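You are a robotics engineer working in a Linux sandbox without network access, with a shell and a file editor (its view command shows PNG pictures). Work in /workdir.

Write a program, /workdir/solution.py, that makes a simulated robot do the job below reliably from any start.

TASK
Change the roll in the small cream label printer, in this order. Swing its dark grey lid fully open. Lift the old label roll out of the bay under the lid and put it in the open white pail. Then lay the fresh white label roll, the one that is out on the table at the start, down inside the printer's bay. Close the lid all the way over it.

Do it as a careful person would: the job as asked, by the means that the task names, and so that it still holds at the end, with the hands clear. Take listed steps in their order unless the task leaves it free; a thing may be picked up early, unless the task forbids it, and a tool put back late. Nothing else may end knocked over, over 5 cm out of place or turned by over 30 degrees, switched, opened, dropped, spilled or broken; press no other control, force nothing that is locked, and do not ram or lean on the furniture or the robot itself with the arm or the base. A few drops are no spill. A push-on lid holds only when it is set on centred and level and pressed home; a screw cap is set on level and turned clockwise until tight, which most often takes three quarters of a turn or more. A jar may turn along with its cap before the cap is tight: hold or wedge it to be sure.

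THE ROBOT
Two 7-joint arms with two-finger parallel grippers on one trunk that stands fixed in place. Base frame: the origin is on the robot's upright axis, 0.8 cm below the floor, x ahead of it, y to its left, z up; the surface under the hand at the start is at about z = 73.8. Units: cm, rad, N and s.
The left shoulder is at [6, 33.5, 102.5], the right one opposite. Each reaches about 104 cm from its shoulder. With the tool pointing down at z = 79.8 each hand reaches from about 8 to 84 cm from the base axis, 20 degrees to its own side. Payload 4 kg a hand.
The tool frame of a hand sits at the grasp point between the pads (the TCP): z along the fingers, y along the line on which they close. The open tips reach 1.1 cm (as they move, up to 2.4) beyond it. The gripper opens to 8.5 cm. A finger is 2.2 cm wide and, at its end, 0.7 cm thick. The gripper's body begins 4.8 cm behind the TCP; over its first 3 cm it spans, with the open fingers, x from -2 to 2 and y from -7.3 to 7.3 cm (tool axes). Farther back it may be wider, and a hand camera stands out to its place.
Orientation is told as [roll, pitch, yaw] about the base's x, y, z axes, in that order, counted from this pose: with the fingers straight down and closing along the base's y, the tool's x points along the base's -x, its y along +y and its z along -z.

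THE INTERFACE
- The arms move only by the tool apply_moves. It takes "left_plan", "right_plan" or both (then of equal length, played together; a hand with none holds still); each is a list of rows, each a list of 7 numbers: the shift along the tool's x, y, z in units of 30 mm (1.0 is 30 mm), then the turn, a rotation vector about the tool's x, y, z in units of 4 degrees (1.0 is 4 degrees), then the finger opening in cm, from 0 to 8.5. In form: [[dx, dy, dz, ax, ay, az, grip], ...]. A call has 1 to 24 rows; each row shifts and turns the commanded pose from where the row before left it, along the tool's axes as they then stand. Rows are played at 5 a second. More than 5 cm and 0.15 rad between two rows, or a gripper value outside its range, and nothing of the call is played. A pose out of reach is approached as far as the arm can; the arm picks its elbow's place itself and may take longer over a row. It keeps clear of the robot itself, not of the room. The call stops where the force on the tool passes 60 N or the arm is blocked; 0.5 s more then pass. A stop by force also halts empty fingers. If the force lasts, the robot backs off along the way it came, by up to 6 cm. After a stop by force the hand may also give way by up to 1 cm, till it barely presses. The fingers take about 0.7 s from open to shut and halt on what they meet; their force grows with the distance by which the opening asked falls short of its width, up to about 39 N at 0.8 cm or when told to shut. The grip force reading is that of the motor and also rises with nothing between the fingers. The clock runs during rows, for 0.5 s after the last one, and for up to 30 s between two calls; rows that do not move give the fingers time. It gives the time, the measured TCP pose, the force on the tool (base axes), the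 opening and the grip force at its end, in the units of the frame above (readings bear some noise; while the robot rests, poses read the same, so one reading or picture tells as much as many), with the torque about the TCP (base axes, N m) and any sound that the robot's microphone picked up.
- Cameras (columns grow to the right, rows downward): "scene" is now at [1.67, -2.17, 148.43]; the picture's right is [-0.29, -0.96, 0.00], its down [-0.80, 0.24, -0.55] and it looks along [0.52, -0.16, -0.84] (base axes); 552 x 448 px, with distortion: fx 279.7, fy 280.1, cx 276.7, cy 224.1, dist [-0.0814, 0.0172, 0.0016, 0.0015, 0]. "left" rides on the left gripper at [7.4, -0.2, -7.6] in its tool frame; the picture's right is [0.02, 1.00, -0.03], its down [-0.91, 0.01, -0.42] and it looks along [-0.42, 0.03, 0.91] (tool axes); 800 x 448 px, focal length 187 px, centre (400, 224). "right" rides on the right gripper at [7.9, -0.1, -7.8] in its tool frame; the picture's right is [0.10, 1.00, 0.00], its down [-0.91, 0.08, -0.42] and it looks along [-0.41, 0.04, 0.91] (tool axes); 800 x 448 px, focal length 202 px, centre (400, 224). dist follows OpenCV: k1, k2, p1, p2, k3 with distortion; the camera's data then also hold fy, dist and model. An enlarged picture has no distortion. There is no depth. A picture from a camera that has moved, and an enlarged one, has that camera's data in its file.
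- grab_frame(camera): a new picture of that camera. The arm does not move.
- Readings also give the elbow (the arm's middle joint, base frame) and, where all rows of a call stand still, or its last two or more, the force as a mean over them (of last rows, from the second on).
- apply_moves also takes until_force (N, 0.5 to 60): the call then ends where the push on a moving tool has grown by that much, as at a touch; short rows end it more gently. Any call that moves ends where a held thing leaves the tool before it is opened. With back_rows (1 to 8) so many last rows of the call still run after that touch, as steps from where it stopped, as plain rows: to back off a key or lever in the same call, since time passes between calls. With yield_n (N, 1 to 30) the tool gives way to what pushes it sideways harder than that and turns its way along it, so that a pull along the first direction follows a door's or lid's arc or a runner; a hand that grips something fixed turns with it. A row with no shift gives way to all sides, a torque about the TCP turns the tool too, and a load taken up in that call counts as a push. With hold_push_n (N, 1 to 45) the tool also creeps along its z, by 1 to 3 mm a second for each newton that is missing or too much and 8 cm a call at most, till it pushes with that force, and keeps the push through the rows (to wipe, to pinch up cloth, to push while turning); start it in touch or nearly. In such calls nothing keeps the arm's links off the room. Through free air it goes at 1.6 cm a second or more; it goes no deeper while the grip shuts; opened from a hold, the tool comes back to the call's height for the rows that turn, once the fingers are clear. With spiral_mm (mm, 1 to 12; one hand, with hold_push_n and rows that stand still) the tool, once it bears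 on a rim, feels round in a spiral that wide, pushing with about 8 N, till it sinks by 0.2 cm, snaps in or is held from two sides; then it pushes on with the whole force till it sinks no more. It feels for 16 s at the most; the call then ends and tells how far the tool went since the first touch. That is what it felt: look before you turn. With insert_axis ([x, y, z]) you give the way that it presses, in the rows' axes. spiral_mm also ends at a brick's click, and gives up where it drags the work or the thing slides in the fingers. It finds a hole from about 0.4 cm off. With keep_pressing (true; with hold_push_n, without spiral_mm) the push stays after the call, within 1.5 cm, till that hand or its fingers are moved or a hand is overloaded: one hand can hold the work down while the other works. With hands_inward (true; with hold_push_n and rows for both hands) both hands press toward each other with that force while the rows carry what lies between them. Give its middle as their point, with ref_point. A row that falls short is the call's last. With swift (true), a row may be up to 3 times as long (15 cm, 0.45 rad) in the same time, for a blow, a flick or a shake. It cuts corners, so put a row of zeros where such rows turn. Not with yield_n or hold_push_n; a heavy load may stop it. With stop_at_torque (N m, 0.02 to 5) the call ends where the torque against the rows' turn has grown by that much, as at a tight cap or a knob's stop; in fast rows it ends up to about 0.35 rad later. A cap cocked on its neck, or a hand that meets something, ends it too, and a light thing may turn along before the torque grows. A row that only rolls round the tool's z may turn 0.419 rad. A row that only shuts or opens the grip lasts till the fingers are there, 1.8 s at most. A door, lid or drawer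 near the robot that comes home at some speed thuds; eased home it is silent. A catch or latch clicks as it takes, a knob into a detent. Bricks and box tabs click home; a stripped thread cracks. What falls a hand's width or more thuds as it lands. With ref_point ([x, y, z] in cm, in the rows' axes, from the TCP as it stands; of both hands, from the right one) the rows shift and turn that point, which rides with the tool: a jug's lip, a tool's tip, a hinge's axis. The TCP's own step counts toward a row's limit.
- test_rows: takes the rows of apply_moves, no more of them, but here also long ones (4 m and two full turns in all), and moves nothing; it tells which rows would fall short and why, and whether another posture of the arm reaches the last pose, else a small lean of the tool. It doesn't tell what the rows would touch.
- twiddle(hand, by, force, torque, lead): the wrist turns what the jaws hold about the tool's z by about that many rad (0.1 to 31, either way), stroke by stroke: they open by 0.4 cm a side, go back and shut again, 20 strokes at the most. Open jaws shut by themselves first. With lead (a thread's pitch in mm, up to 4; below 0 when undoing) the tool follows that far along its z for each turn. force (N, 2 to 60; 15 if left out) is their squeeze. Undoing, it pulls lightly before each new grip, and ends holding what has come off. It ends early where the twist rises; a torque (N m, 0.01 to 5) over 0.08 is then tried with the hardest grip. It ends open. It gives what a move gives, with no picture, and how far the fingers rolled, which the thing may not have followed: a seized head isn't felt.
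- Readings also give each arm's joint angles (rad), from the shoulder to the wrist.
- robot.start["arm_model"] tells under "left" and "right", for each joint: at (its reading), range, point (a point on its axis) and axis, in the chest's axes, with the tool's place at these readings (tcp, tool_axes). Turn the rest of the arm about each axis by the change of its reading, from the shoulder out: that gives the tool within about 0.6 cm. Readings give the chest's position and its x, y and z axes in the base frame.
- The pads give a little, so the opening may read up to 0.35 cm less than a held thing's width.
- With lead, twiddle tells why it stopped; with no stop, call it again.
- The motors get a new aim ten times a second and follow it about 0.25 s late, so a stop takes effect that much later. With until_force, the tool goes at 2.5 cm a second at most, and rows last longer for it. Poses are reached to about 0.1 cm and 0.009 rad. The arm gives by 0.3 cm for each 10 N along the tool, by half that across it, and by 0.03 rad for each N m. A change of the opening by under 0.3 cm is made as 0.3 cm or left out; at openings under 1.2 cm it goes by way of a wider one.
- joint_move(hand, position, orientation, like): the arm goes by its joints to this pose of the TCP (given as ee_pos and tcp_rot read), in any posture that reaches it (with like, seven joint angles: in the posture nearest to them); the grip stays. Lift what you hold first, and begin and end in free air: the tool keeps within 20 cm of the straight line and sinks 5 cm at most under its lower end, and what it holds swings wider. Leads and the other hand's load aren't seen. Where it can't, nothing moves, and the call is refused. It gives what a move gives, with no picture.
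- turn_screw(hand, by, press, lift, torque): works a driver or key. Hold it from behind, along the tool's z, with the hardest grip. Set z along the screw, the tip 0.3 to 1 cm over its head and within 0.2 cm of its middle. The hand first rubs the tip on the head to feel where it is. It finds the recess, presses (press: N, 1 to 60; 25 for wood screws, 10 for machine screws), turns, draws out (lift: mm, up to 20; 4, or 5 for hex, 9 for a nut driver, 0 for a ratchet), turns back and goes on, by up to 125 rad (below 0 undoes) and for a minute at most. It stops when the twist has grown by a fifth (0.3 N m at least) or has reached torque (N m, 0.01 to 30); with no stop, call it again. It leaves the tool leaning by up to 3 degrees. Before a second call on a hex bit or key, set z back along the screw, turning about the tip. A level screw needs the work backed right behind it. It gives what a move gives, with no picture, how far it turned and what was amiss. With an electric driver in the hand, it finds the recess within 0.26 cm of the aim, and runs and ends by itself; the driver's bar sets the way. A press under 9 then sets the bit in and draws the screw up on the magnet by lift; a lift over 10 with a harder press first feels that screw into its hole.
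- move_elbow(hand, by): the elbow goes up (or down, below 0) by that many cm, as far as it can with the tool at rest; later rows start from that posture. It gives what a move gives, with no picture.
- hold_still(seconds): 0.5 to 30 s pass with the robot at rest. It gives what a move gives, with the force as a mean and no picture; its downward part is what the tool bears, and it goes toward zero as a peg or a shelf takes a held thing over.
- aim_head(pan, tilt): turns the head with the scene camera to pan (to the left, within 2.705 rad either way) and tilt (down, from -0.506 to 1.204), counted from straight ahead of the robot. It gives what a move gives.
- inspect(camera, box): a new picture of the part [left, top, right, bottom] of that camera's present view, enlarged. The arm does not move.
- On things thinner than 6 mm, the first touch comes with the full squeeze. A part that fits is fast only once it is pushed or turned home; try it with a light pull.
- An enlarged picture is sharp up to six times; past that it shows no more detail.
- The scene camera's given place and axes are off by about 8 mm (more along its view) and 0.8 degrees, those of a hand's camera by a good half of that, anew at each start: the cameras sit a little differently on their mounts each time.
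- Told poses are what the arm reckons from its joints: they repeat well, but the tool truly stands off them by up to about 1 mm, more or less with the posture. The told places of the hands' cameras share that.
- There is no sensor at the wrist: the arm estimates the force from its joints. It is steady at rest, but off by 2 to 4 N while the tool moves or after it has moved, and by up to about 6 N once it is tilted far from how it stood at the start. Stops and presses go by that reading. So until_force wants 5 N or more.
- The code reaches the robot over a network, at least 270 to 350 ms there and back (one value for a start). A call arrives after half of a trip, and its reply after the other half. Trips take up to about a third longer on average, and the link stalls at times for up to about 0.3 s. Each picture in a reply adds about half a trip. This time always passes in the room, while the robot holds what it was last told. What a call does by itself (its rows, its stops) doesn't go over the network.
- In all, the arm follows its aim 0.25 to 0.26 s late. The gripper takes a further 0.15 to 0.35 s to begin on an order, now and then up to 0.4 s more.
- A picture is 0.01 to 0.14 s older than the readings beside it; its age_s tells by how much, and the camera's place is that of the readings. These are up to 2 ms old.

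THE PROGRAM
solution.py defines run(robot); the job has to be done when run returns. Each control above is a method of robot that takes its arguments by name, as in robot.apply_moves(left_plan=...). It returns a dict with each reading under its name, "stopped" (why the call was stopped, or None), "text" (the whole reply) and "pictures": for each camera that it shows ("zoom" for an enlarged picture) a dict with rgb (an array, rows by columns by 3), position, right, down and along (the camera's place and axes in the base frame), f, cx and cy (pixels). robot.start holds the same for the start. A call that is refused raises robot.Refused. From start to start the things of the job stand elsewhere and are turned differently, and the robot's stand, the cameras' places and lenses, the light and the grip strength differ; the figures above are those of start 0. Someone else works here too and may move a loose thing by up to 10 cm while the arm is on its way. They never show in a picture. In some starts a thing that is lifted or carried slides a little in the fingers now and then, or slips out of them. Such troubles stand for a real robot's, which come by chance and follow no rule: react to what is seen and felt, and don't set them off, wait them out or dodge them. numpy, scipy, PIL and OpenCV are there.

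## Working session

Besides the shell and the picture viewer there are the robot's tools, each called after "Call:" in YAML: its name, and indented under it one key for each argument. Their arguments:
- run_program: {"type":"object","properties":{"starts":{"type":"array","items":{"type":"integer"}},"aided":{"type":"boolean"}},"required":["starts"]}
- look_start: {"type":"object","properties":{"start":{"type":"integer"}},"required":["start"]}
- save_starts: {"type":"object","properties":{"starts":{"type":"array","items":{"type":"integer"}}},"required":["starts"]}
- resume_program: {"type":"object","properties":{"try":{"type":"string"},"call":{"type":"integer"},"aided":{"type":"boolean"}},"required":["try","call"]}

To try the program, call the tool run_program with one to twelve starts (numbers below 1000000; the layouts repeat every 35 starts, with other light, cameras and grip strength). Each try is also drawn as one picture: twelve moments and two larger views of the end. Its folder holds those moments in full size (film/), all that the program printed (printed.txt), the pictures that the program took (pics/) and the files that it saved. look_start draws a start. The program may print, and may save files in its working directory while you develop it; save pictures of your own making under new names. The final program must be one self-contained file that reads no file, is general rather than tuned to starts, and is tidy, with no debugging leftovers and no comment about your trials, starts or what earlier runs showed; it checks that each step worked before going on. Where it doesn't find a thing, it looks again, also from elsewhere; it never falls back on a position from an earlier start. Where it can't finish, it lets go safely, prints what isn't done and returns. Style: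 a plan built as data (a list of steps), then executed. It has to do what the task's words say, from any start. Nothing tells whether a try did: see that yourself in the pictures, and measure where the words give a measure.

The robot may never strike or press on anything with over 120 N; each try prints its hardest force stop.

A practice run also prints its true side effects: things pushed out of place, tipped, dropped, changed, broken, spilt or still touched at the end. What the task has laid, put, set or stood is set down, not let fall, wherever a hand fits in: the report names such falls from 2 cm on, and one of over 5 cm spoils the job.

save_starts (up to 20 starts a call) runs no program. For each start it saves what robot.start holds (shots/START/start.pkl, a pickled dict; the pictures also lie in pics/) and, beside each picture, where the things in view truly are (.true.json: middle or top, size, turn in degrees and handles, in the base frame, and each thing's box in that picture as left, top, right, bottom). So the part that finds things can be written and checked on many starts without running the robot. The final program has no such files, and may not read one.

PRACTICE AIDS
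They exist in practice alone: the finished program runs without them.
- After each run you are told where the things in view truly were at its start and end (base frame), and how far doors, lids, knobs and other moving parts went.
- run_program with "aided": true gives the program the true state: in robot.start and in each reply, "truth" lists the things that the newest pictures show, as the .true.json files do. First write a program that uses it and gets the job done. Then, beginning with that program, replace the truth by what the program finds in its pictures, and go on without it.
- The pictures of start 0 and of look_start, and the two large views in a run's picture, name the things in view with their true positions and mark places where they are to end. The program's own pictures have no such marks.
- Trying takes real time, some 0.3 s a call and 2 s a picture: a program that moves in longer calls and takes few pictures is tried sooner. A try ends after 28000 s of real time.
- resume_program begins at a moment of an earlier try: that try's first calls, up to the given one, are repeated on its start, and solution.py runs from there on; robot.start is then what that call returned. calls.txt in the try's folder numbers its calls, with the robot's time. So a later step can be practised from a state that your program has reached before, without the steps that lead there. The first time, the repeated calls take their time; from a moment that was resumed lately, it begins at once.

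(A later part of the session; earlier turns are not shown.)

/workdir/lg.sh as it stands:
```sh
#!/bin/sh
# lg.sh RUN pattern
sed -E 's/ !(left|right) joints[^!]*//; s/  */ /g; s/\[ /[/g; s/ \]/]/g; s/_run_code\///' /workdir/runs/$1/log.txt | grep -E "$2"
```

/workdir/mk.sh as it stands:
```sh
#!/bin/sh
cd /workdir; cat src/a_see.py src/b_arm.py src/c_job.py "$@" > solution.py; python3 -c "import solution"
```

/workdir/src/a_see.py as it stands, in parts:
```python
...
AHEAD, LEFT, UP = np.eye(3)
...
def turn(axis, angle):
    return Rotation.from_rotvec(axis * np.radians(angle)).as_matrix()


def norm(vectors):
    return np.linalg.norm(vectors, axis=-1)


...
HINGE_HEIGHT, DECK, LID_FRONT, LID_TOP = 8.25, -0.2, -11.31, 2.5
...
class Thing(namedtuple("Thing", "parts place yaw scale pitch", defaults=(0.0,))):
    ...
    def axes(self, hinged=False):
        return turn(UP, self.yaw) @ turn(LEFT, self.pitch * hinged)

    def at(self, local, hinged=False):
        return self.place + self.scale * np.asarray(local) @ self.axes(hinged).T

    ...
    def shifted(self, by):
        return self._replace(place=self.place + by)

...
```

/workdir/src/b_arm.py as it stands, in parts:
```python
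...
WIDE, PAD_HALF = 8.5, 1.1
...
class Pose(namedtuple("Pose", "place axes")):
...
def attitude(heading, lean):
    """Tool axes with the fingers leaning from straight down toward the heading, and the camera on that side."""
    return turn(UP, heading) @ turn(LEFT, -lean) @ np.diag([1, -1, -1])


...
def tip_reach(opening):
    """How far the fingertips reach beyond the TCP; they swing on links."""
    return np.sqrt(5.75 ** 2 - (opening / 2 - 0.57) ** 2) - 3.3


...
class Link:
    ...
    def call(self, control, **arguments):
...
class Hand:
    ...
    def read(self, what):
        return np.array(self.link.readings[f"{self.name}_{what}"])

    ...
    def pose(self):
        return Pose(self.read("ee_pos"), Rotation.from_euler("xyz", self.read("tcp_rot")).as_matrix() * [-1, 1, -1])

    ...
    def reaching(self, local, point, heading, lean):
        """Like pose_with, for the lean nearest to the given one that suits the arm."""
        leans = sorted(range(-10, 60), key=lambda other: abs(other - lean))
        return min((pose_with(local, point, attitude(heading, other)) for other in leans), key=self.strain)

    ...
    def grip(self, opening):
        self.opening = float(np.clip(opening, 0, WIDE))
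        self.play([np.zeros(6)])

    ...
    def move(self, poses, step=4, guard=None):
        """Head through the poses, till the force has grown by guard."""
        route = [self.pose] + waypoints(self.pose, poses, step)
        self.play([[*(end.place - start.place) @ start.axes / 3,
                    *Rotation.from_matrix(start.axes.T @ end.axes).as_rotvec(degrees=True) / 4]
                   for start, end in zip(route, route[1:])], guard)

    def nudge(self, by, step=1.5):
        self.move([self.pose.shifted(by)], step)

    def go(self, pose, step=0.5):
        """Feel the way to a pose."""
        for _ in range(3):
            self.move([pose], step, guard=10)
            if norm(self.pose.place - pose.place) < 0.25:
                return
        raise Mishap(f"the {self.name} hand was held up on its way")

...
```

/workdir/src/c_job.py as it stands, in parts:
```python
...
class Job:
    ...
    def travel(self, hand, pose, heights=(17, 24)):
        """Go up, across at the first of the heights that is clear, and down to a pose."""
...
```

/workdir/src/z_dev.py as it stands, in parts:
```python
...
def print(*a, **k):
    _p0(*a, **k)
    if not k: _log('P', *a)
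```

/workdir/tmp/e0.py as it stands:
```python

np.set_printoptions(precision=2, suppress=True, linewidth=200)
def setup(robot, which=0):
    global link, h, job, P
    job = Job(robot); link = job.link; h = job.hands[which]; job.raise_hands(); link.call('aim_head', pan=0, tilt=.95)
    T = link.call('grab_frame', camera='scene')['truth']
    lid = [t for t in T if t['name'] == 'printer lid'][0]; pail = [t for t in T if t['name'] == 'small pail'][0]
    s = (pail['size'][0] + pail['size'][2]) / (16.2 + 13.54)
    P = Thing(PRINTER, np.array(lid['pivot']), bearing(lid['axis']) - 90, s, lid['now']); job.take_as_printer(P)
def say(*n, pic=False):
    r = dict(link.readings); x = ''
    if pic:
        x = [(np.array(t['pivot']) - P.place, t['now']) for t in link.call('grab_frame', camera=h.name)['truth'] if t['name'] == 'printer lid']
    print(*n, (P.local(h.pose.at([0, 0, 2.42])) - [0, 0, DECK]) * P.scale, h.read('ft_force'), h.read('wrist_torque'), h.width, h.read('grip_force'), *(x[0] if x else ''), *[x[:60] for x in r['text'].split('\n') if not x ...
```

View /workdir/tmp/m.png

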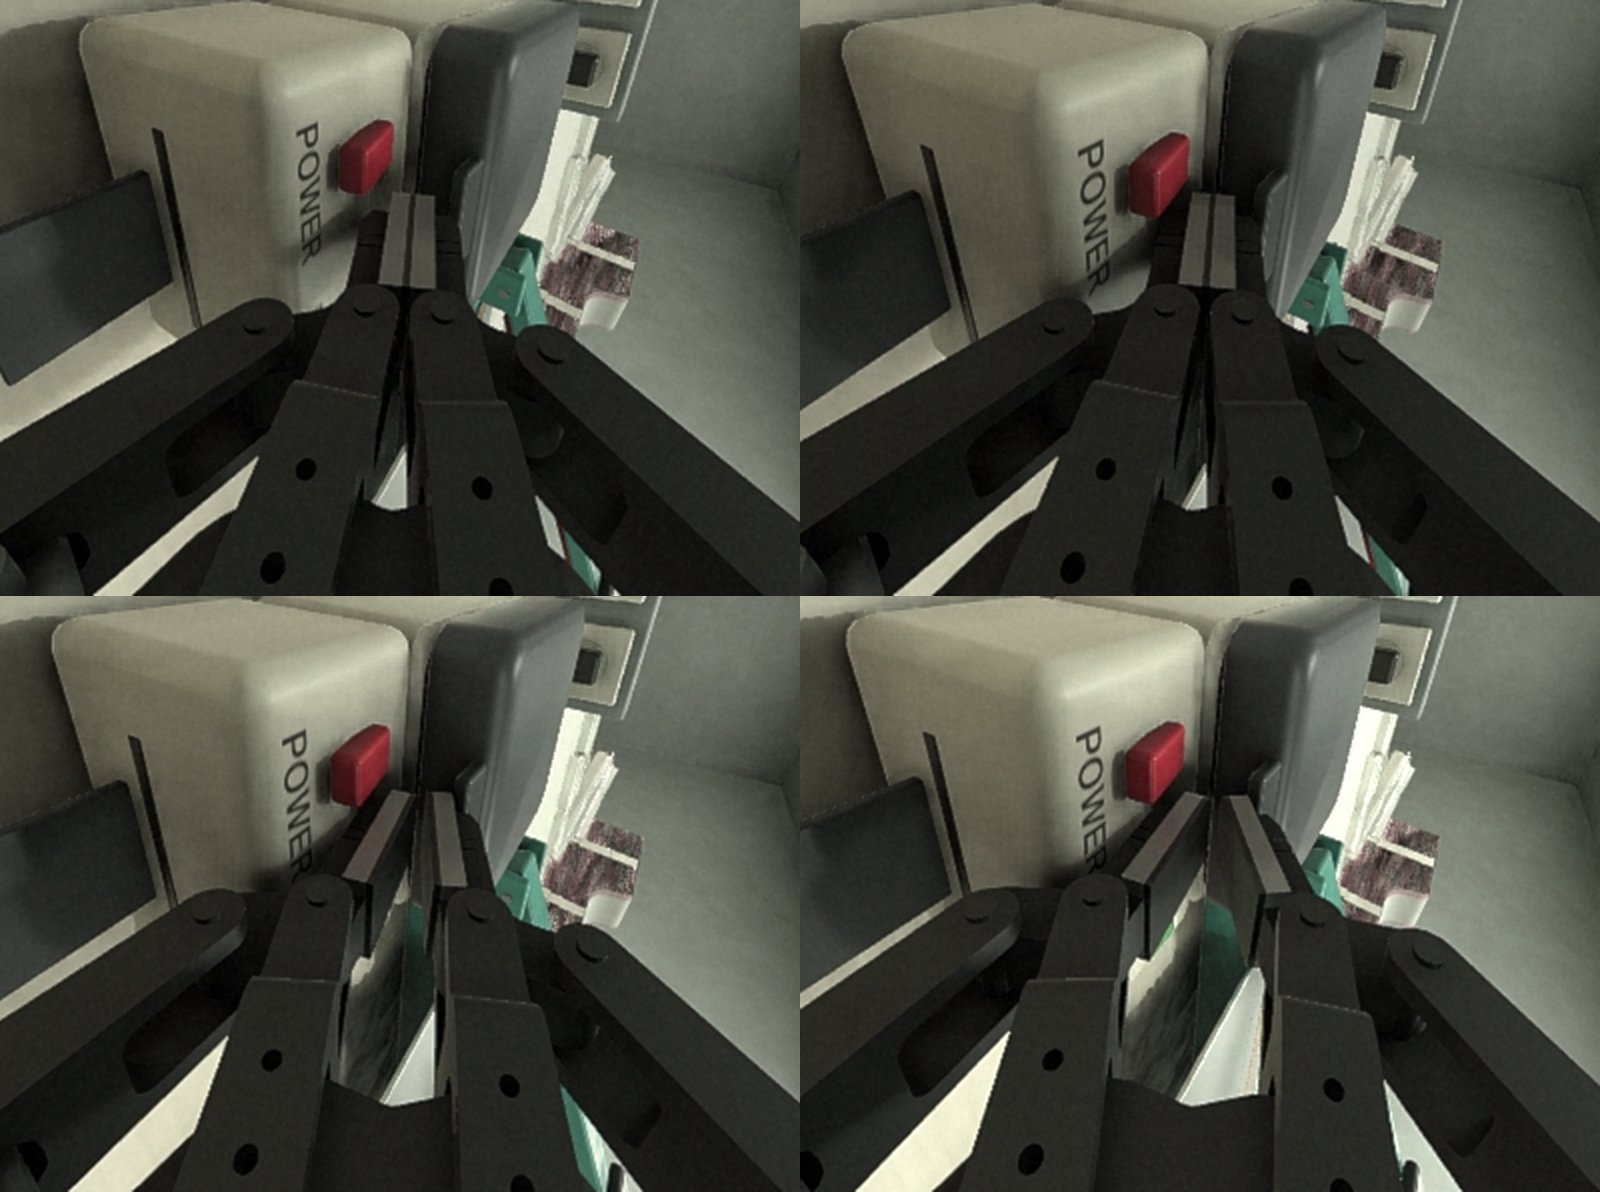

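View /workdir/runs/014_start19/film.png

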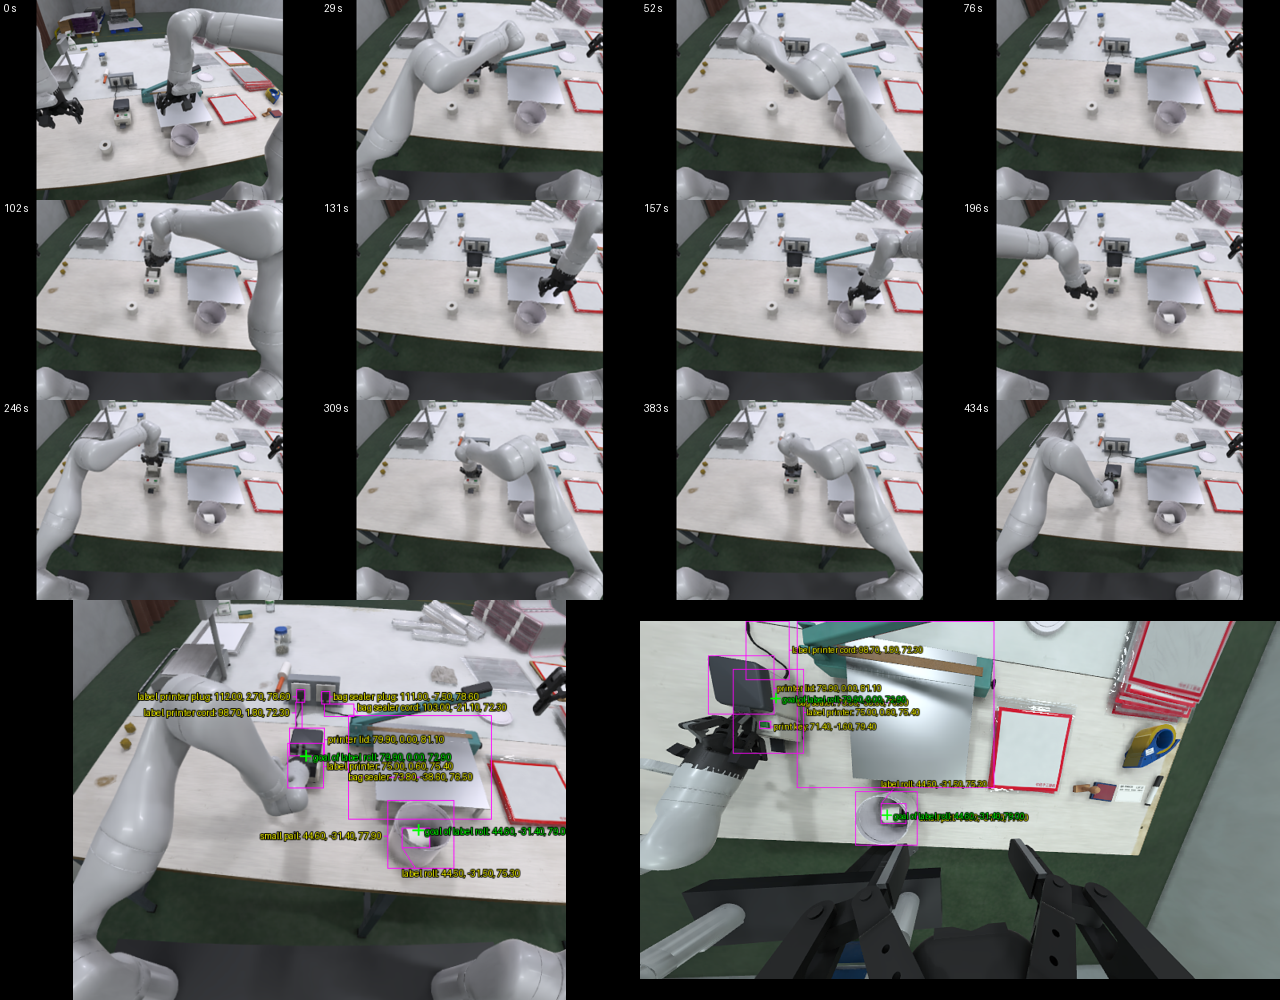

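```bash
cd /workdir && ./lg.sh 011_start19 'press' | cut -c1-170 | sed -n '1,200p' | awk 'NR>6' | tail -42; cat > tmp/e1.py <<'EOF'
def cam(roll, tilt, up=0.0, out=0.0, sg=1):
    A = attitude(P.yaw, 90 - tilt) @ turn(UP, sg * (90 - roll)); u = P.axes() @ AHEAD; v = P.axes() @ LEFT
    f = -np.sign((attitude(P.yaw, 70) @ turn(UP, sg * 90))[2, 1])
    C = np.array([[x, f * (WIDE / 2 + y), tip_reach(WIDE)] for x in (-1.1, 1.1) for y in (0, .7)]) @ A.T
    ref = u * ((C @ u).max() + 0.15 + out) + v * (C @ v).mean() + UP * (C[:, 2].min() - up)
    return Pose(P.at([LID_FRONT, 0.2, DECK]) - ref, A)
def st(n, pose, pic=True):
    r = dict(link.readings); x = ''
    if pic:
        x = [(np.array(t['pivot']) - P.place, t['now']) for t in link.call('grab_frame', camera=h.name)['truth'] if t['name'] == 'printer lid']
    print(n, 'dev', (h.pose.place - pose.place) @ P.axes(), Rotation.from_matrix(pose.axes.T @ h.pose.axes).as_rotvec(degrees=True), 'F', h.read('ft_force'), h.read('wrist_torque'), h.width, *(x[0] if x else ''), *[x[:60] for x in r['text'].split('\n') if not x.startswith(('t:', 'left_', 'left j', 'right_', 'right j', 'chest', 'head', 'stops'))])
def run(robot):
    setup(robot); h.grip(WIDE); sg = -h.side
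    p = cam(0, 26, 6, 3, sg); job.travel(h, p, [24]); st('hover', p); print(h.read('joint angles'))
    p = cam(0, 26, .4, 1.8, sg); h.go(p); st('near', p)
    p = cam(0, 26, .4, 0, sg); h.move([p], .3, 10); st('in', p)
    for roll, tilt in [(15, 24), (30, 23), (45, 21), (55, 19), (65, 16), (75, 13), (75, 10), (75, 7)]:
        p = cam(roll, tilt, 0, 0, sg); h.move([p], .3); st((roll, tilt), p)
EOF
./mk.sh tmp/e0.py tmp/e1.py
```

```text
334 M press_lid_home/press/nudge r [76.4 0.2 84.7] F [-3 -2 25] w 0.0 21 q [0.6 1. 0.1 0.9 0.2 0.8 -0.8]
335 M press_lid_home/press/nudge r [76.4 0.2 84.7] F [-3 -3 28] w 0.0 21 q [0.6 1. 0.1 0.9 0.2 0.8 -0.8]
336 M press_lid_home/press/nudge r [76.4 0.2 84.7] F [-2 -2 30] w 0.0 20 q [0.6 1. 0.1 0.9 0.2 0.8 -0.8]
338 M press_lid_home/press/nudge r [76.4 0.2 84.8] F [-1 -5 4] w 0.0 24 q [0.6 1. 0.1 0.9 0.2 0.8 -0.8] !stops so far: 1 !stopped in row 1 (right hand): the arm was block
339 M press_lid_home/press/nudge r [76.4 0.2 84.8] F [0 -4 7] w 0.0 20 q [0.6 1. 0.1 0.9 0.2 0.8 -0.8] !stops so far: 1
340 M press_lid_home/press/nudge r [76.4 0.2 84.8] F [-1 -4 10] w 0.0 21 q [0.6 1. 0.1 0.9 0.2 0.8 -0.8] !stops so far: 1
341 M press_lid_home/press/nudge r [76.4 0.2 84.8] F [-3 -4 13] w 0.0 20 q [0.6 1. 0.1 0.9 0.2 0.8 -0.8] !stops so far: 1
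342 M press_lid_home/press/nudge r [76.4 0.2 84.8] F [-3 -4 16] w 0.0 21 q [0.6 1. 0.2 1. 0.2 0.7 -0.8] !stops so far: 1
343 M press_lid_home/press/nudge r [76.4 0.2 84.7] F [-1 -3 18] w 0.0 20 q [0.6 1. 0.2 1. 0.2 0.7 -0.8] !stops so far: 1
344 M press_lid_home/press/nudge r [76.4 0.2 84.7] F [-3 -3 21] w 0.0 20 q [0.6 1. 0.2 1. 0.2 0.7 -0.8] !stops so far: 1
345 M press_lid_home/press/nudge r [76.4 0.2 84.7] F [-4 -3 25] w 0.0 21 q [0.6 1. 0.2 1. 0.2 0.7 -0.8] !stops so far: 1
346 M press_lid_home/press/nudge r [76.3 0.2 84.7] F [-3 -2 28] w 0.0 21 q [0.6 1. 0.2 1. 0.2 0.7 -0.8] !stops so far: 1
348 M press_lid_home/nudge r [77.4 1.3 92.7] F [1 -3 0] w 0.0 25 q [0.6 1. 0.1 0.7 0.2 1. -0.7] !stops so far: 1
350 M press_lid_home/grip r [77.4 1.3 92.8] F [1 -4 1] w 8.47 0 q [0.6 1. 0.1 0.7 0.2 1. -0.7] !stops so far: 1
360 M press_lid_home/grip r [66.4 -1.8 97.4] F [-1 -3 0] w 0.0 25 q [0.5 0.7 -0. 1.2 0.2 0.8 -0.4] !stops so far: 1
363 M press_lid_home/approach/travel r [76.2 0.4 88.2] F [0 -2 -1] w 0.0 25 q [0.6 1. 0.1 0.8 0.2 1. -0.7] !stops so far: 1
363 V 50 press_lid_home/approach/confirmed right printer sup 0.97 [85.4 -0.6 79.4] yaw -6.7 s 0.942 p 2.4 err [-0.05 -0.02 0.12] lid 2.6
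364 M press_lid_home/approach/go r [76.2 0.4 88.3] F [0 -2 -1] w 0.0 25 q [0.6 1. 0.1 0.8 0.2 1. -0.7] !stops so far: 1
366 M press_lid_home/go r [76.2 0.4 85.3] F [3 -1 -1] w 0.0 25 q [0.6 1.1 0.1 0.8 0.2 1. -0.7] !stops so far: 1
367 M press_lid_home/press/nudge r [76.2 0.4 85.] F [3 -1 -1] w 0.0 25 q [0.6 1.1 0.1 0.8 0.2 0.9 -0.7] !stops so far: 1
368 M press_lid_home/press/nudge r [76.2 0.5 84.8] F [3 -1 1] w 0.0 20 q [0.6 1.1 0.1 0.8 0.2 0.9 -0.7] !stops so far: 1
369 M press_lid_home/press/nudge r [76.2 0.5 84.8] F [3 -2 6] w 0.0 20 q [0.6 1.1 0.1 0.8 0.2 0.9 -0.8] !stops so far: 1
370 M press_lid_home/press/nudge r [76.2 0.5 84.8] F [1 -2 9] w 0.0 21 q [0.6 1.1 0.1 0.8 0.2 0.9 -0.8] !stops so far: 1
371 M press_lid_home/press/nudge r [76.2 0.5 84.8] F [1 -2 12] w 0.0 21 q [0.6 1.1 0.1 0.8 0.2 0.9 -0.8] !stops so far: 1
372 M press_lid_home/press/nudge r [76.2 0.5 84.8] F [0 -3 16] w 0.0 20 q [0.6 1.1 0.2 0.8 0.2 0.9 -0.8] !stops so far: 1
373 M press_lid_home/press/nudge r [76.2 0.4 84.8] F [1 -2 18] w 0.0 21 q [0.6 1.1 0.2 0.8 0.2 0.9 -0.8] !stops so far: 1
374 M press_lid_home/press/nudge r [76.1 0.4 84.7] F [0 -3 22] w 0.0 21 q [0.6 1.1 0.2 0.8 0.2 0.9 -0.8] !stops so far: 1
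375 M press_lid_home/press/nudge r [76.1 0.4 84.7] F [-1 -3 26] w 0.0 20 q [0.6 1.1 0.2 0.8 0.2 0.9 -0.8] !stops so far: 1
376 M press_lid_home/press/nudge r [76.1 0.4 84.7] F [-1 -3 28] w 0.0 21 q [0.6 1.1 0.2 0.8 0.2 0.9 -0.8] !stops so far: 1
377 M press_lid_home/press/nudge r [76.1 0.4 84.7] F [0 -2 30] w 0.0 21 q [0.6 1.1 0.2 0.9 0.2 0.9 -0.8] !stops so far: 1
378 M press_lid_home/press/nudge r [76.1 0.4 84.6] F [0 -2 33] w 0.0 21 q [0.6 1.1 0.2 0.9 0.2 0.8 -0.8] !stops so far: 1
380 M press_lid_home/press/nudge r [76. 0.4 84.4] F [2 -1 2] w 0.0 20 q [0.6 1.1 0.2 0.9 0.2 0.8 -0.8] !heard: click !stops so far: 2, the hardest at 60 N !stopped in row
381 M press_lid_home/press/nudge r [76. 0.4 84.4] F [2 -2 4] w 0.0 21 q [0.6 1.1 0.2 0.9 0.2 0.8 -0.8] !stops so far: 2, the hardest at 60 N
382 M press_lid_home/press/nudge r [76. 0.4 84.4] F [1 -2 6] w 0.0 21 q [0.6 1.1 0.2 0.9 0.2 0.8 -0.8] !stops so far: 2, the hardest at 60 N
383 M press_lid_home/press/nudge r [76. 0.4 84.4] F [3 -1 6] w 0.0 20 q [0.6 1.1 0.2 0.9 0.2 0.8 -0.8] !stops so far: 2, the hardest at 60 N
384 M press_lid_home/press/nudge r [76. 0.4 84.4] F [2 -1 8] w 0.0 21 q [0.6 1.1 0.2 0.9 0.2 0.8 -0.8] !stops so far: 2, the hardest at 60 N
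385 M press_lid_home/press/nudge r [76. 0.4 84.4] F [2 -1 9] w 0.0 21 q [0.6 1.1 0.2 0.9 0.2 0.8 -0.8] !stops so far: 2, the hardest at 60 N
386 M press_lid_home/press/nudge r [76. 0.4 84.4] F [4 -1 8] w 0.0 21 q [0.6 1. 0.2 0.9 0.2 0.8 -0.8] !stops so far: 2, the hardest at 60 N
387 M press_lid_home/press/nudge r [76. 0.4 84.4] F [3 -1 9] w 0.0 21 q [0.6 1. 0.2 0.9 0.2 0.8 -0.8] !stops so far: 2, the hardest at 60 N
388 M press_lid_home/press/nudge r [76. 0.4 84.4] F [3 -1 10] w 0.0 20 q [0.6 1. 0.2 0.9 0.2 0.8 -0.8] !stops so far: 2, the hardest at 60 N
390 M press_lid_home/nudge r [76.9 0.9 91.8] F [-2 -1 -2] w 0.0 25 q [0.6 1. 0.1 0.7 0.2 1.1 -0.7] !stops so far: 2, the hardest at 60 N
392 M press_lid_home/grip r [76.9 0.9 91.9] F [-2 -1 -2] w 8.47 0 q [0.6 1. 0.1 0.7 0.2 1. -0.7] !stops so far: 2, the hardest at 60 N
```

Call:
resume_program:
  try: "011_start19"
  call: 236
  aided: true

```text
start 19: the program ran to its end; ended at 434 s after 27 calls; force stops 0; side effects: printer is still touched; picture: runs/015_start19/film.png
truly, at the start (base frame, cm): printer lid middle [80.0, 0.2, 81.7], turned to 7.2 degrees (shut 0.0, open 105.0); label roll middle [79.2, 0.2, 76.2], turned -5.0 degrees; small pail middle [44.6, -31.4, 77.9], turned 165.0 degrees; label roll middle [53.0, 12.6, 74.5], turned -140.0 degrees
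truly, at the end (base frame, cm): printer lid middle [80.2, 0.0, 81.7], turned to 6.8 degrees (shut 0.0, open 105.0); label roll middle [44.5, -31.5, 75.3], turned -179.0 degrees; small pail middle [44.6, -31.4, 77.9], turned 165.0 degrees; label roll middle [79.8, 0.0, 76.3], turned 173.0 degrees; printer roll bay top [79.9, 0.0, 72.9], turned -97.0 degrees; print key middle [71.4, -1.5, 79.4], slid to -0.0 (shut 0.0, open 0.3); printer switch middle [72.1, 3.6, 79.4], turned to -12.0 degrees (shut -12.0, open 12.0); label printer middle [75.1, 0.6, 75.4], turned -97.0 degrees; label printer cord middle [98.7, 1.7, 72.3]; bag sealer cord middle [103.0, -21.1, 72.3]; bag sealer plug middle [111.0, -7.5, 78.6], turned -95.0 degrees; label printer plug middle [112.0, 2.7, 78.6], turned -95.0 degrees; bag sealer middle [73.8, -38.6, 76.5], turned -95.0 degrees; sealer arm middle [88.4, -40.7, 89.6], turned to -22.0 degrees (shut -22.0, open 0.0)
truly, parts that move: printer lid turns from 0 (shut) to 105 (open) degrees: 7.2 at the start, -0 to 7.2 on the way, 6.8 at the end; printer switch turns from -12 (shut) to 12 (open) degrees: -12 at the start, -12 to -12 on the way, -12 at the end; print key slides from 0 (shut) to 3 (open) mm: -0 at the start, -0 to -0 on the way, -0 at the end; sealer arm turns from -22 (shut) to 0 (open) degrees: -22 at the start, -22 to -22 on the way, -22 at the end
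hover dev [-0.15 -0.03 -0.2 ] [ 0.12  0.07 -0.04] F [0.  3.6 1.1] [ 0.09  0.1  -0.42] 8.51 [0. 0. 0.] -0.0
[ 0.56  0.86 -0.1   1.73 -0.81 -0.72 -1.07]
near dev [0.05 0.03 0.04] [ 0.12  0.07 -0.04] F [-3.1  1.6  0.1] [ 0.1  -0.33  0.07] 8.51 [0. 0. 0.] -0.0
in dev [-0.04 -0.   -0.06] [0.17 0.17 0.04] F [-2.9  2.4  1.8] [-0.08  0.06 -0.25] 8.51 [0. 0. 0.] -0.0
(15, 24) dev [-0.01 -0.12  0.25] [-0.2  -0.42 -0.1 ] F [0.2 2.9 2.2] [ 0.01  0.12 -0.76] 8.47 [0. 0. 0.] -0.0
(30, 23) dev [-0.14 -0.15  0.01] [ 0.81  0.01 -0.02] F [-2.6  0.3  4.4] [0.22 0.43 0.03] 8.47 [0. 0. 0.] 0.0
(45, 21) dev [-0.19 -0.03 -0.05] [-0.14 -0.03  0.08] F [-6.2 -0.9  7.7] [0.52 0.97 0.37] 8.55 [ 0.  -0.1  0. ] 1.2
(55, 19) dev [ 0.31  0.35 -0.06] [-0.45  0.56  0.4 ] F [-1.6  2.2  5.1] [0.39 0.74 0.09] 8.55 [ 0.  -0.1  0. ] 7.0
(65, 16) dev [0.17 0.1  0.03] [-0.25  0.41  0.1 ] F [0.4 4.3 7.1] [ 0.54  0.71 -0.39] 8.51 [ 0.  -0.1  0. ] 6.9
(75, 13) dev [-0.06 -0.16  0.04] [ 0.15 -0.24 -0.02] F [0.5 3.1 3.9] [ 0.41  0.14 -0.18] 8.51 [ 0.  -0.1  0. ] 6.9
(75, 10) dev [-0.18 -0.12  0.01] [ 0.14 -0.06  0.09] F [-1.3  2.9  5.5] [ 0.52  0.33 -0.16] 8.51 [ 0.  -0.1  0. ] 6.8
(75, 7) dev [ 0.   -0.01  0.18] [ 0.23 -0.39  0.09] F [-6.1  2.1  6.6] [ 0.72  0.34 -0.13] 8.51 [ 0.  -0.1  0. ] 6.8
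```

```bash
cd /workdir && cp tmp/e1.py tmp/e1_cam.py && cat > tmp/e1.py <<'EOF'
def st(n):
    r = dict(link.readings)
    print(n, r['t'], h.pose.place, 'F', h.read('ft_force'), h.read('joint angles')[[1,3,5]], *[x[:200] for x in r['text'].split('\n') if not x.startswith(('t:', 'left_', 'left j', 'right_', 'right j', 'chest', 'head', 'stops'))])
def run(robot):
    setup(robot, 1); h.grip(0)
    spot = P.at([LID_FRONT + 0.7, 0, LID_TOP + 0.2], True)
    for lean in (12, 45):
        pose = h.reaching([-PAD_HALF, 0, tip_reach(0)], spot, P.yaw, lean)
        job.travel(h, pose.shifted(3 * UP)); h.go(pose); st('near')
        ax = (-UP @ pose.axes).tolist()
        for f in (10, 25, 35, 45):
            link.call('apply_moves', right_plan=[[0] * 7] * 10, hold_push_n=f, insert_axis=ax, keep_pressing=True); st(f)
        for i in range(3):
            h.nudge(-0.3 * UP); st('nudge')
        h.nudge(5 * UP); st('up')
    h.go(pose); st('near')
    h.nudge(-6 * UP, 0.26); st('long')
    h.nudge(5 * UP); st('up')
EOF
./mk.sh tmp/e0.py tmp/e1.py
```

```text
(no output)
```

Call:
resume_program:
  try: "011_start19"
  call: 236
  aided: true

```text
start 19: the program ran to its end; ended at 461 s after 28 calls; force stops 1, the hardest at 63 N; side effects: none; picture: runs/016_start19/film.png
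truly, at the start (base frame, cm): printer lid middle [80.0, 0.2, 81.7], turned to 7.2 degrees (shut 0.0, open 105.0); label roll middle [79.2, 0.2, 76.2], turned -5.0 degrees; small pail middle [44.6, -31.4, 77.9], turned 165.0 degrees; label roll middle [53.0, 12.6, 74.5], turned -140.0 degrees
truly, at the end (base frame, cm): printer lid middle [79.9, 0.0, 81.1], turned to -0.0 degrees (shut 0.0, open 105.0); label roll middle [44.5, -31.5, 75.3], turned -179.0 degrees; small pail middle [44.6, -31.4, 77.9], turned 165.0 degrees; printer roll bay top [79.9, 0.0, 72.9], turned -97.0 degrees; printer switch middle [72.0, 3.6, 79.4], turned to -12.0 degrees (shut -12.0, open 12.0); print key middle [71.3, -1.6, 79.4], slid to -0.0 (shut 0.0, open 0.3); label printer middle [75.0, 0.6, 75.4], turned -97.0 degrees; label printer cord middle [98.7, 1.8, 72.3]; bag sealer plug middle [111.0, -7.5, 78.6], turned -95.0 degrees; label printer plug middle [112.0, 2.7, 78.6], turned -95.0 degrees; bag sealer cord middle [103.0, -21.1, 72.3]; sealer arm middle [88.4, -40.7, 89.6], turned to -22.0 degrees (shut -22.0, open 0.0); bag sealer middle [73.8, -38.6, 76.5], turned -95.0 degrees
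truly, parts that move: printer lid turns from 0 (shut) to 105 (open) degrees: 7.2 at the start, -0 to 7.2 on the way, -0 at the end; printer switch turns from -12 (shut) to 12 (open) degrees: -12 at the start, -12 to -12 on the way, -12 at the end; print key slides from 0 (shut) to 3 (open) mm: -0 at the start, -0 to -0 on the way, -0 at the end; sealer arm turns from -22 (shut) to 0 (open) degrees: -22 at the start, -22 to -22 on the way, -22 at the end
near 414.8 [75.57  0.5  84.46] F [ 1.5 -1.5 -2.2] [1.08 0.79 0.96]
10 417.6 [75.64  0.58 84.4 ] F [-2.9 -4.2 10.2] [1.08 0.79 0.94]
25 420.4 [75.66  0.59 84.39] F [-9.8 -6.9 25.1] [1.08 0.81 0.93]
35 423.3 [75.69  0.61 84.38] F [-14.6  -9.1  34.8] [1.08 0.81 0.93]
45 426.7 [75.83  0.62 84.44] F [-0.1 -2.6 -0.1] [1.07 0.82 0.92] stopped in row 10 (right hand): the arm was blocked; the commanded pose is now the measured one
nudge 427.7 [75.88  0.64 84.43] F [-1.8 -3.3  3.7] [1.07 0.82 0.91]
nudge 428.7 [75.91  0.63 84.43] F [-2.7 -3.8  6. ] [1.07 0.82 0.91]
nudge 429.7 [75.9   0.63 84.43] F [-3.1 -4.5  9. ] [1.07 0.83 0.9 ]
up 431.3 [75.86  0.65 88.37] F [-0.9 -1.1 -1.7] [1.04 0.77 1.  ]
near 435.2 [74.65  0.7  84.33] F [-0.3 -2.7  0.1] [1.01 1.29 0.38]
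10 438.0 [74.67  0.73 84.26] F [-3.2 -5.   9.9] [1.01 1.29 0.37]
25 440.8 [74.65  0.74 84.24] F [-10.5  -7.9  25. ] [1.02 1.3  0.36]
35 443.7 [74.64  0.74 84.22] F [-14.7 -10.3  34.7] [1.02 1.3  0.35]
45 446.5 [74.67  0.76 84.21] F [-20.3 -12.8  45.4] [1.03 1.3  0.34]
nudge 447.5 [74.66  0.76 84.21] F [-21.7 -12.6  48.5] [1.03 1.31 0.34]
nudge 449.0 [74.74  0.79 84.27] F [-0.7 -3.9  1.1] [1.03 1.31 0.33] stopped in row 1 (right hand): the arm was blocked; the commanded pose is now the measured one
nudge 450.0 [74.8   0.79 84.23] F [-2.8 -5.   5.5] [1.03 1.31 0.33]
up 451.6 [74.82  0.74 88.76] F [-0.8 -2.8 -2.3] [0.95 1.29 0.41]
near 454.2 [74.57  0.79 84.31] F [-0.1 -1.3 -3. ] [1.01 1.28 0.38]
long 459.1 [74.76  0.92 84.27] F [-3.3 -1.7  1.6] [1.03 1.31 0.33] stopped in row 21 (right hand): the force on the tool passed its limit at 63 N (the readings are from after the stop); the commanded pose is now the measured one
up 460.7 [74.85  0.86 89.06] F [-1.  -2.6  0.1] [0.95 1.29 0.41]
```

```bash
cd /workdir && cat > tmp/e1.py <<'EOF'
def st(n):
    r = dict(link.readings)
    print(n, r['t'], h.pose.place, 'F', h.read('ft_force'), h.read('joint angles')[[1,3,5]], *[x[:150] for x in r['text'].split('\n') if not x.startswith(('t:', 'left_', 'left j', 'right_', 'right j', 'chest', 'head', 'stops'))])
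def run(robot):
    setup(robot, 1); h.grip(0)
    spot = P.at([LID_FRONT + 0.9, 0, LID_TOP + 0.2], True)
    rad = (spot - h.shoulder) * [1, 1, 0]; rad /= norm(rad)
    for lean in (12, 40):
        pose = h.reaching([-PAD_HALF, 0, tip_reach(0)], spot, P.yaw, lean)
        job.travel(h, pose.shifted(3 * UP))
        for f, k in ((20, .2), (40, .2), (55, .2), (55, .1)):
            h.go(pose)
            h.move([h.pose.shifted(-8 * (UP + k * rad))], 0.35, f); st((lean, f, k))
        h.nudge(5 * UP); st('up')
EOF
./mk.sh tmp/e0.py tmp/e1.py
```

```text
(no output)
```

Call:
resume_program:
  try: "011_start19"
  call: 236
  aided: true

```text
start 19: the program ran to its end; ended at 458 s after 25 calls; force stops 0; side effects: none; picture: runs/017_start19/film.png
truly, at the start (base frame, cm): printer lid middle [80.0, 0.2, 81.7], turned to 7.2 degrees (shut 0.0, open 105.0); label roll middle [79.2, 0.2, 76.2], turned -5.0 degrees; small pail middle [44.6, -31.4, 77.9], turned 165.0 degrees; label roll middle [53.0, 12.6, 74.5], turned -140.0 degrees
truly, at the end (base frame, cm): printer lid middle [79.9, 0.0, 81.1], turned to -0.0 degrees (shut 0.0, open 105.0); label roll middle [44.5, -31.5, 75.3], turned -179.0 degrees; small pail middle [44.6, -31.4, 77.9], turned 165.0 degrees; printer roll bay top [79.9, 0.0, 72.9], turned -97.0 degrees; printer switch middle [72.0, 3.6, 79.4], turned to -12.0 degrees (shut -12.0, open 12.0); print key middle [71.3, -1.6, 79.4], slid to -0.0 (shut 0.0, open 0.3); label printer middle [75.0, 0.6, 75.4], turned -97.0 degrees; label printer cord middle [98.7, 1.8, 72.3]; bag sealer plug middle [111.0, -7.5, 78.6], turned -95.0 degrees; label printer plug middle [112.0, 2.7, 78.6], turned -95.0 degrees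; bag sealer cord middle [103.0, -21.1, 72.3]; sealer arm middle [88.4, -40.7, 89.6], turned to -22.0 degrees (shut -22.0, open 0.0); bag sealer middle [73.8, -38.6, 76.5], turned -95.0 degrees
truly, parts that move: printer lid turns from 0 (shut) to 105 (open) degrees: 7.2 at the start, -0 to 7.2 on the way, -0 at the end; printer switch turns from -12 (shut) to 12 (open) degrees: -12 at the start, -12 to -12 on the way, -12 at the end; print key slides from 0 (shut) to 3 (open) mm: -0 at the start, -0 to -0 on the way, -0 at the end; sealer arm turns from -22 (shut) to 0 (open) degrees: -22 at the start, -22 to -22 on the way, -22 at the end
(12, 20, 0.2) 417.7 [75.69  0.52 84.42] F [ 2.5 -2.5 -1.5] [1.07 0.83 0.91] stopped in row 8 (right hand): the force on the tool changed by as much as was asked; the commanded pose now lies on the row's line, as far along as t
(12, 40, 0.2) 423.1 [75.71  0.64 84.43] F [ 0.7 -3.3  1.8] [1.07 0.84 0.9 ] stopped in row 14 (right hand): the force on the tool changed by as much as was asked; the commanded pose now lies on the row's line, as far along as 
(12, 55, 0.2) 428.7 [75.65  0.51 84.43] F [-1.8 -2.8  3.3] [1.04 0.91 0.82] stopped in row 18 (right hand): the force on the tool changed by as much as was asked; the commanded pose now lies on the row's line, as far along as 
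(12, 55, 0.1) 433.6 [75.73  0.54 84.42] F [-2.6 -4.4  4.4] [1.06 0.86 0.87] stopped in row 15 (right hand): the force on the tool changed by as much as was asked; the commanded pose now lies on the row's line, as far along as 
up 435.3 [75.9   0.53 89.23] F [-0.2 -1.6  0.1] [1.01 0.8  0.97]
(40, 20, 0.2) 441.7 [74.99  0.62 84.34] F [-0.9 -3.   3.4] [1.   1.21 0.47] stopped in row 8 (right hand): the force on the tool changed by as much as was asked; the commanded pose now lies on the row's line, as far along as t
(40, 40, 0.2) 446.1 [74.97  0.65 84.33] F [-2.7 -2.5  4.3] [1.   1.23 0.43] stopped in row 13 (right hand): the force on the tool changed by as much as was asked; the commanded pose now lies on the row's line, as far along as 
(40, 55, 0.2) 451.4 [74.9   0.64 84.32] F [-2.9 -3.2  4.2] [1.   1.27 0.38] stopped in row 17 (right hand): the force on the tool changed by as much as was asked; the commanded pose now lies on the row's line, as far along as 
(40, 55, 0.1) 456.4 [75.04  0.7  84.33] F [-2.4 -2.7  4.9] [1.01 1.24 0.41] stopped in row 15 (right hand): the force on the tool changed by as much as was asked; the commanded pose now lies on the row's line, as far along as 
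up 458.0 [75.13  0.6  89.17] F [-0.8 -1.3  0. ] [0.93 1.22 0.5 ]
```

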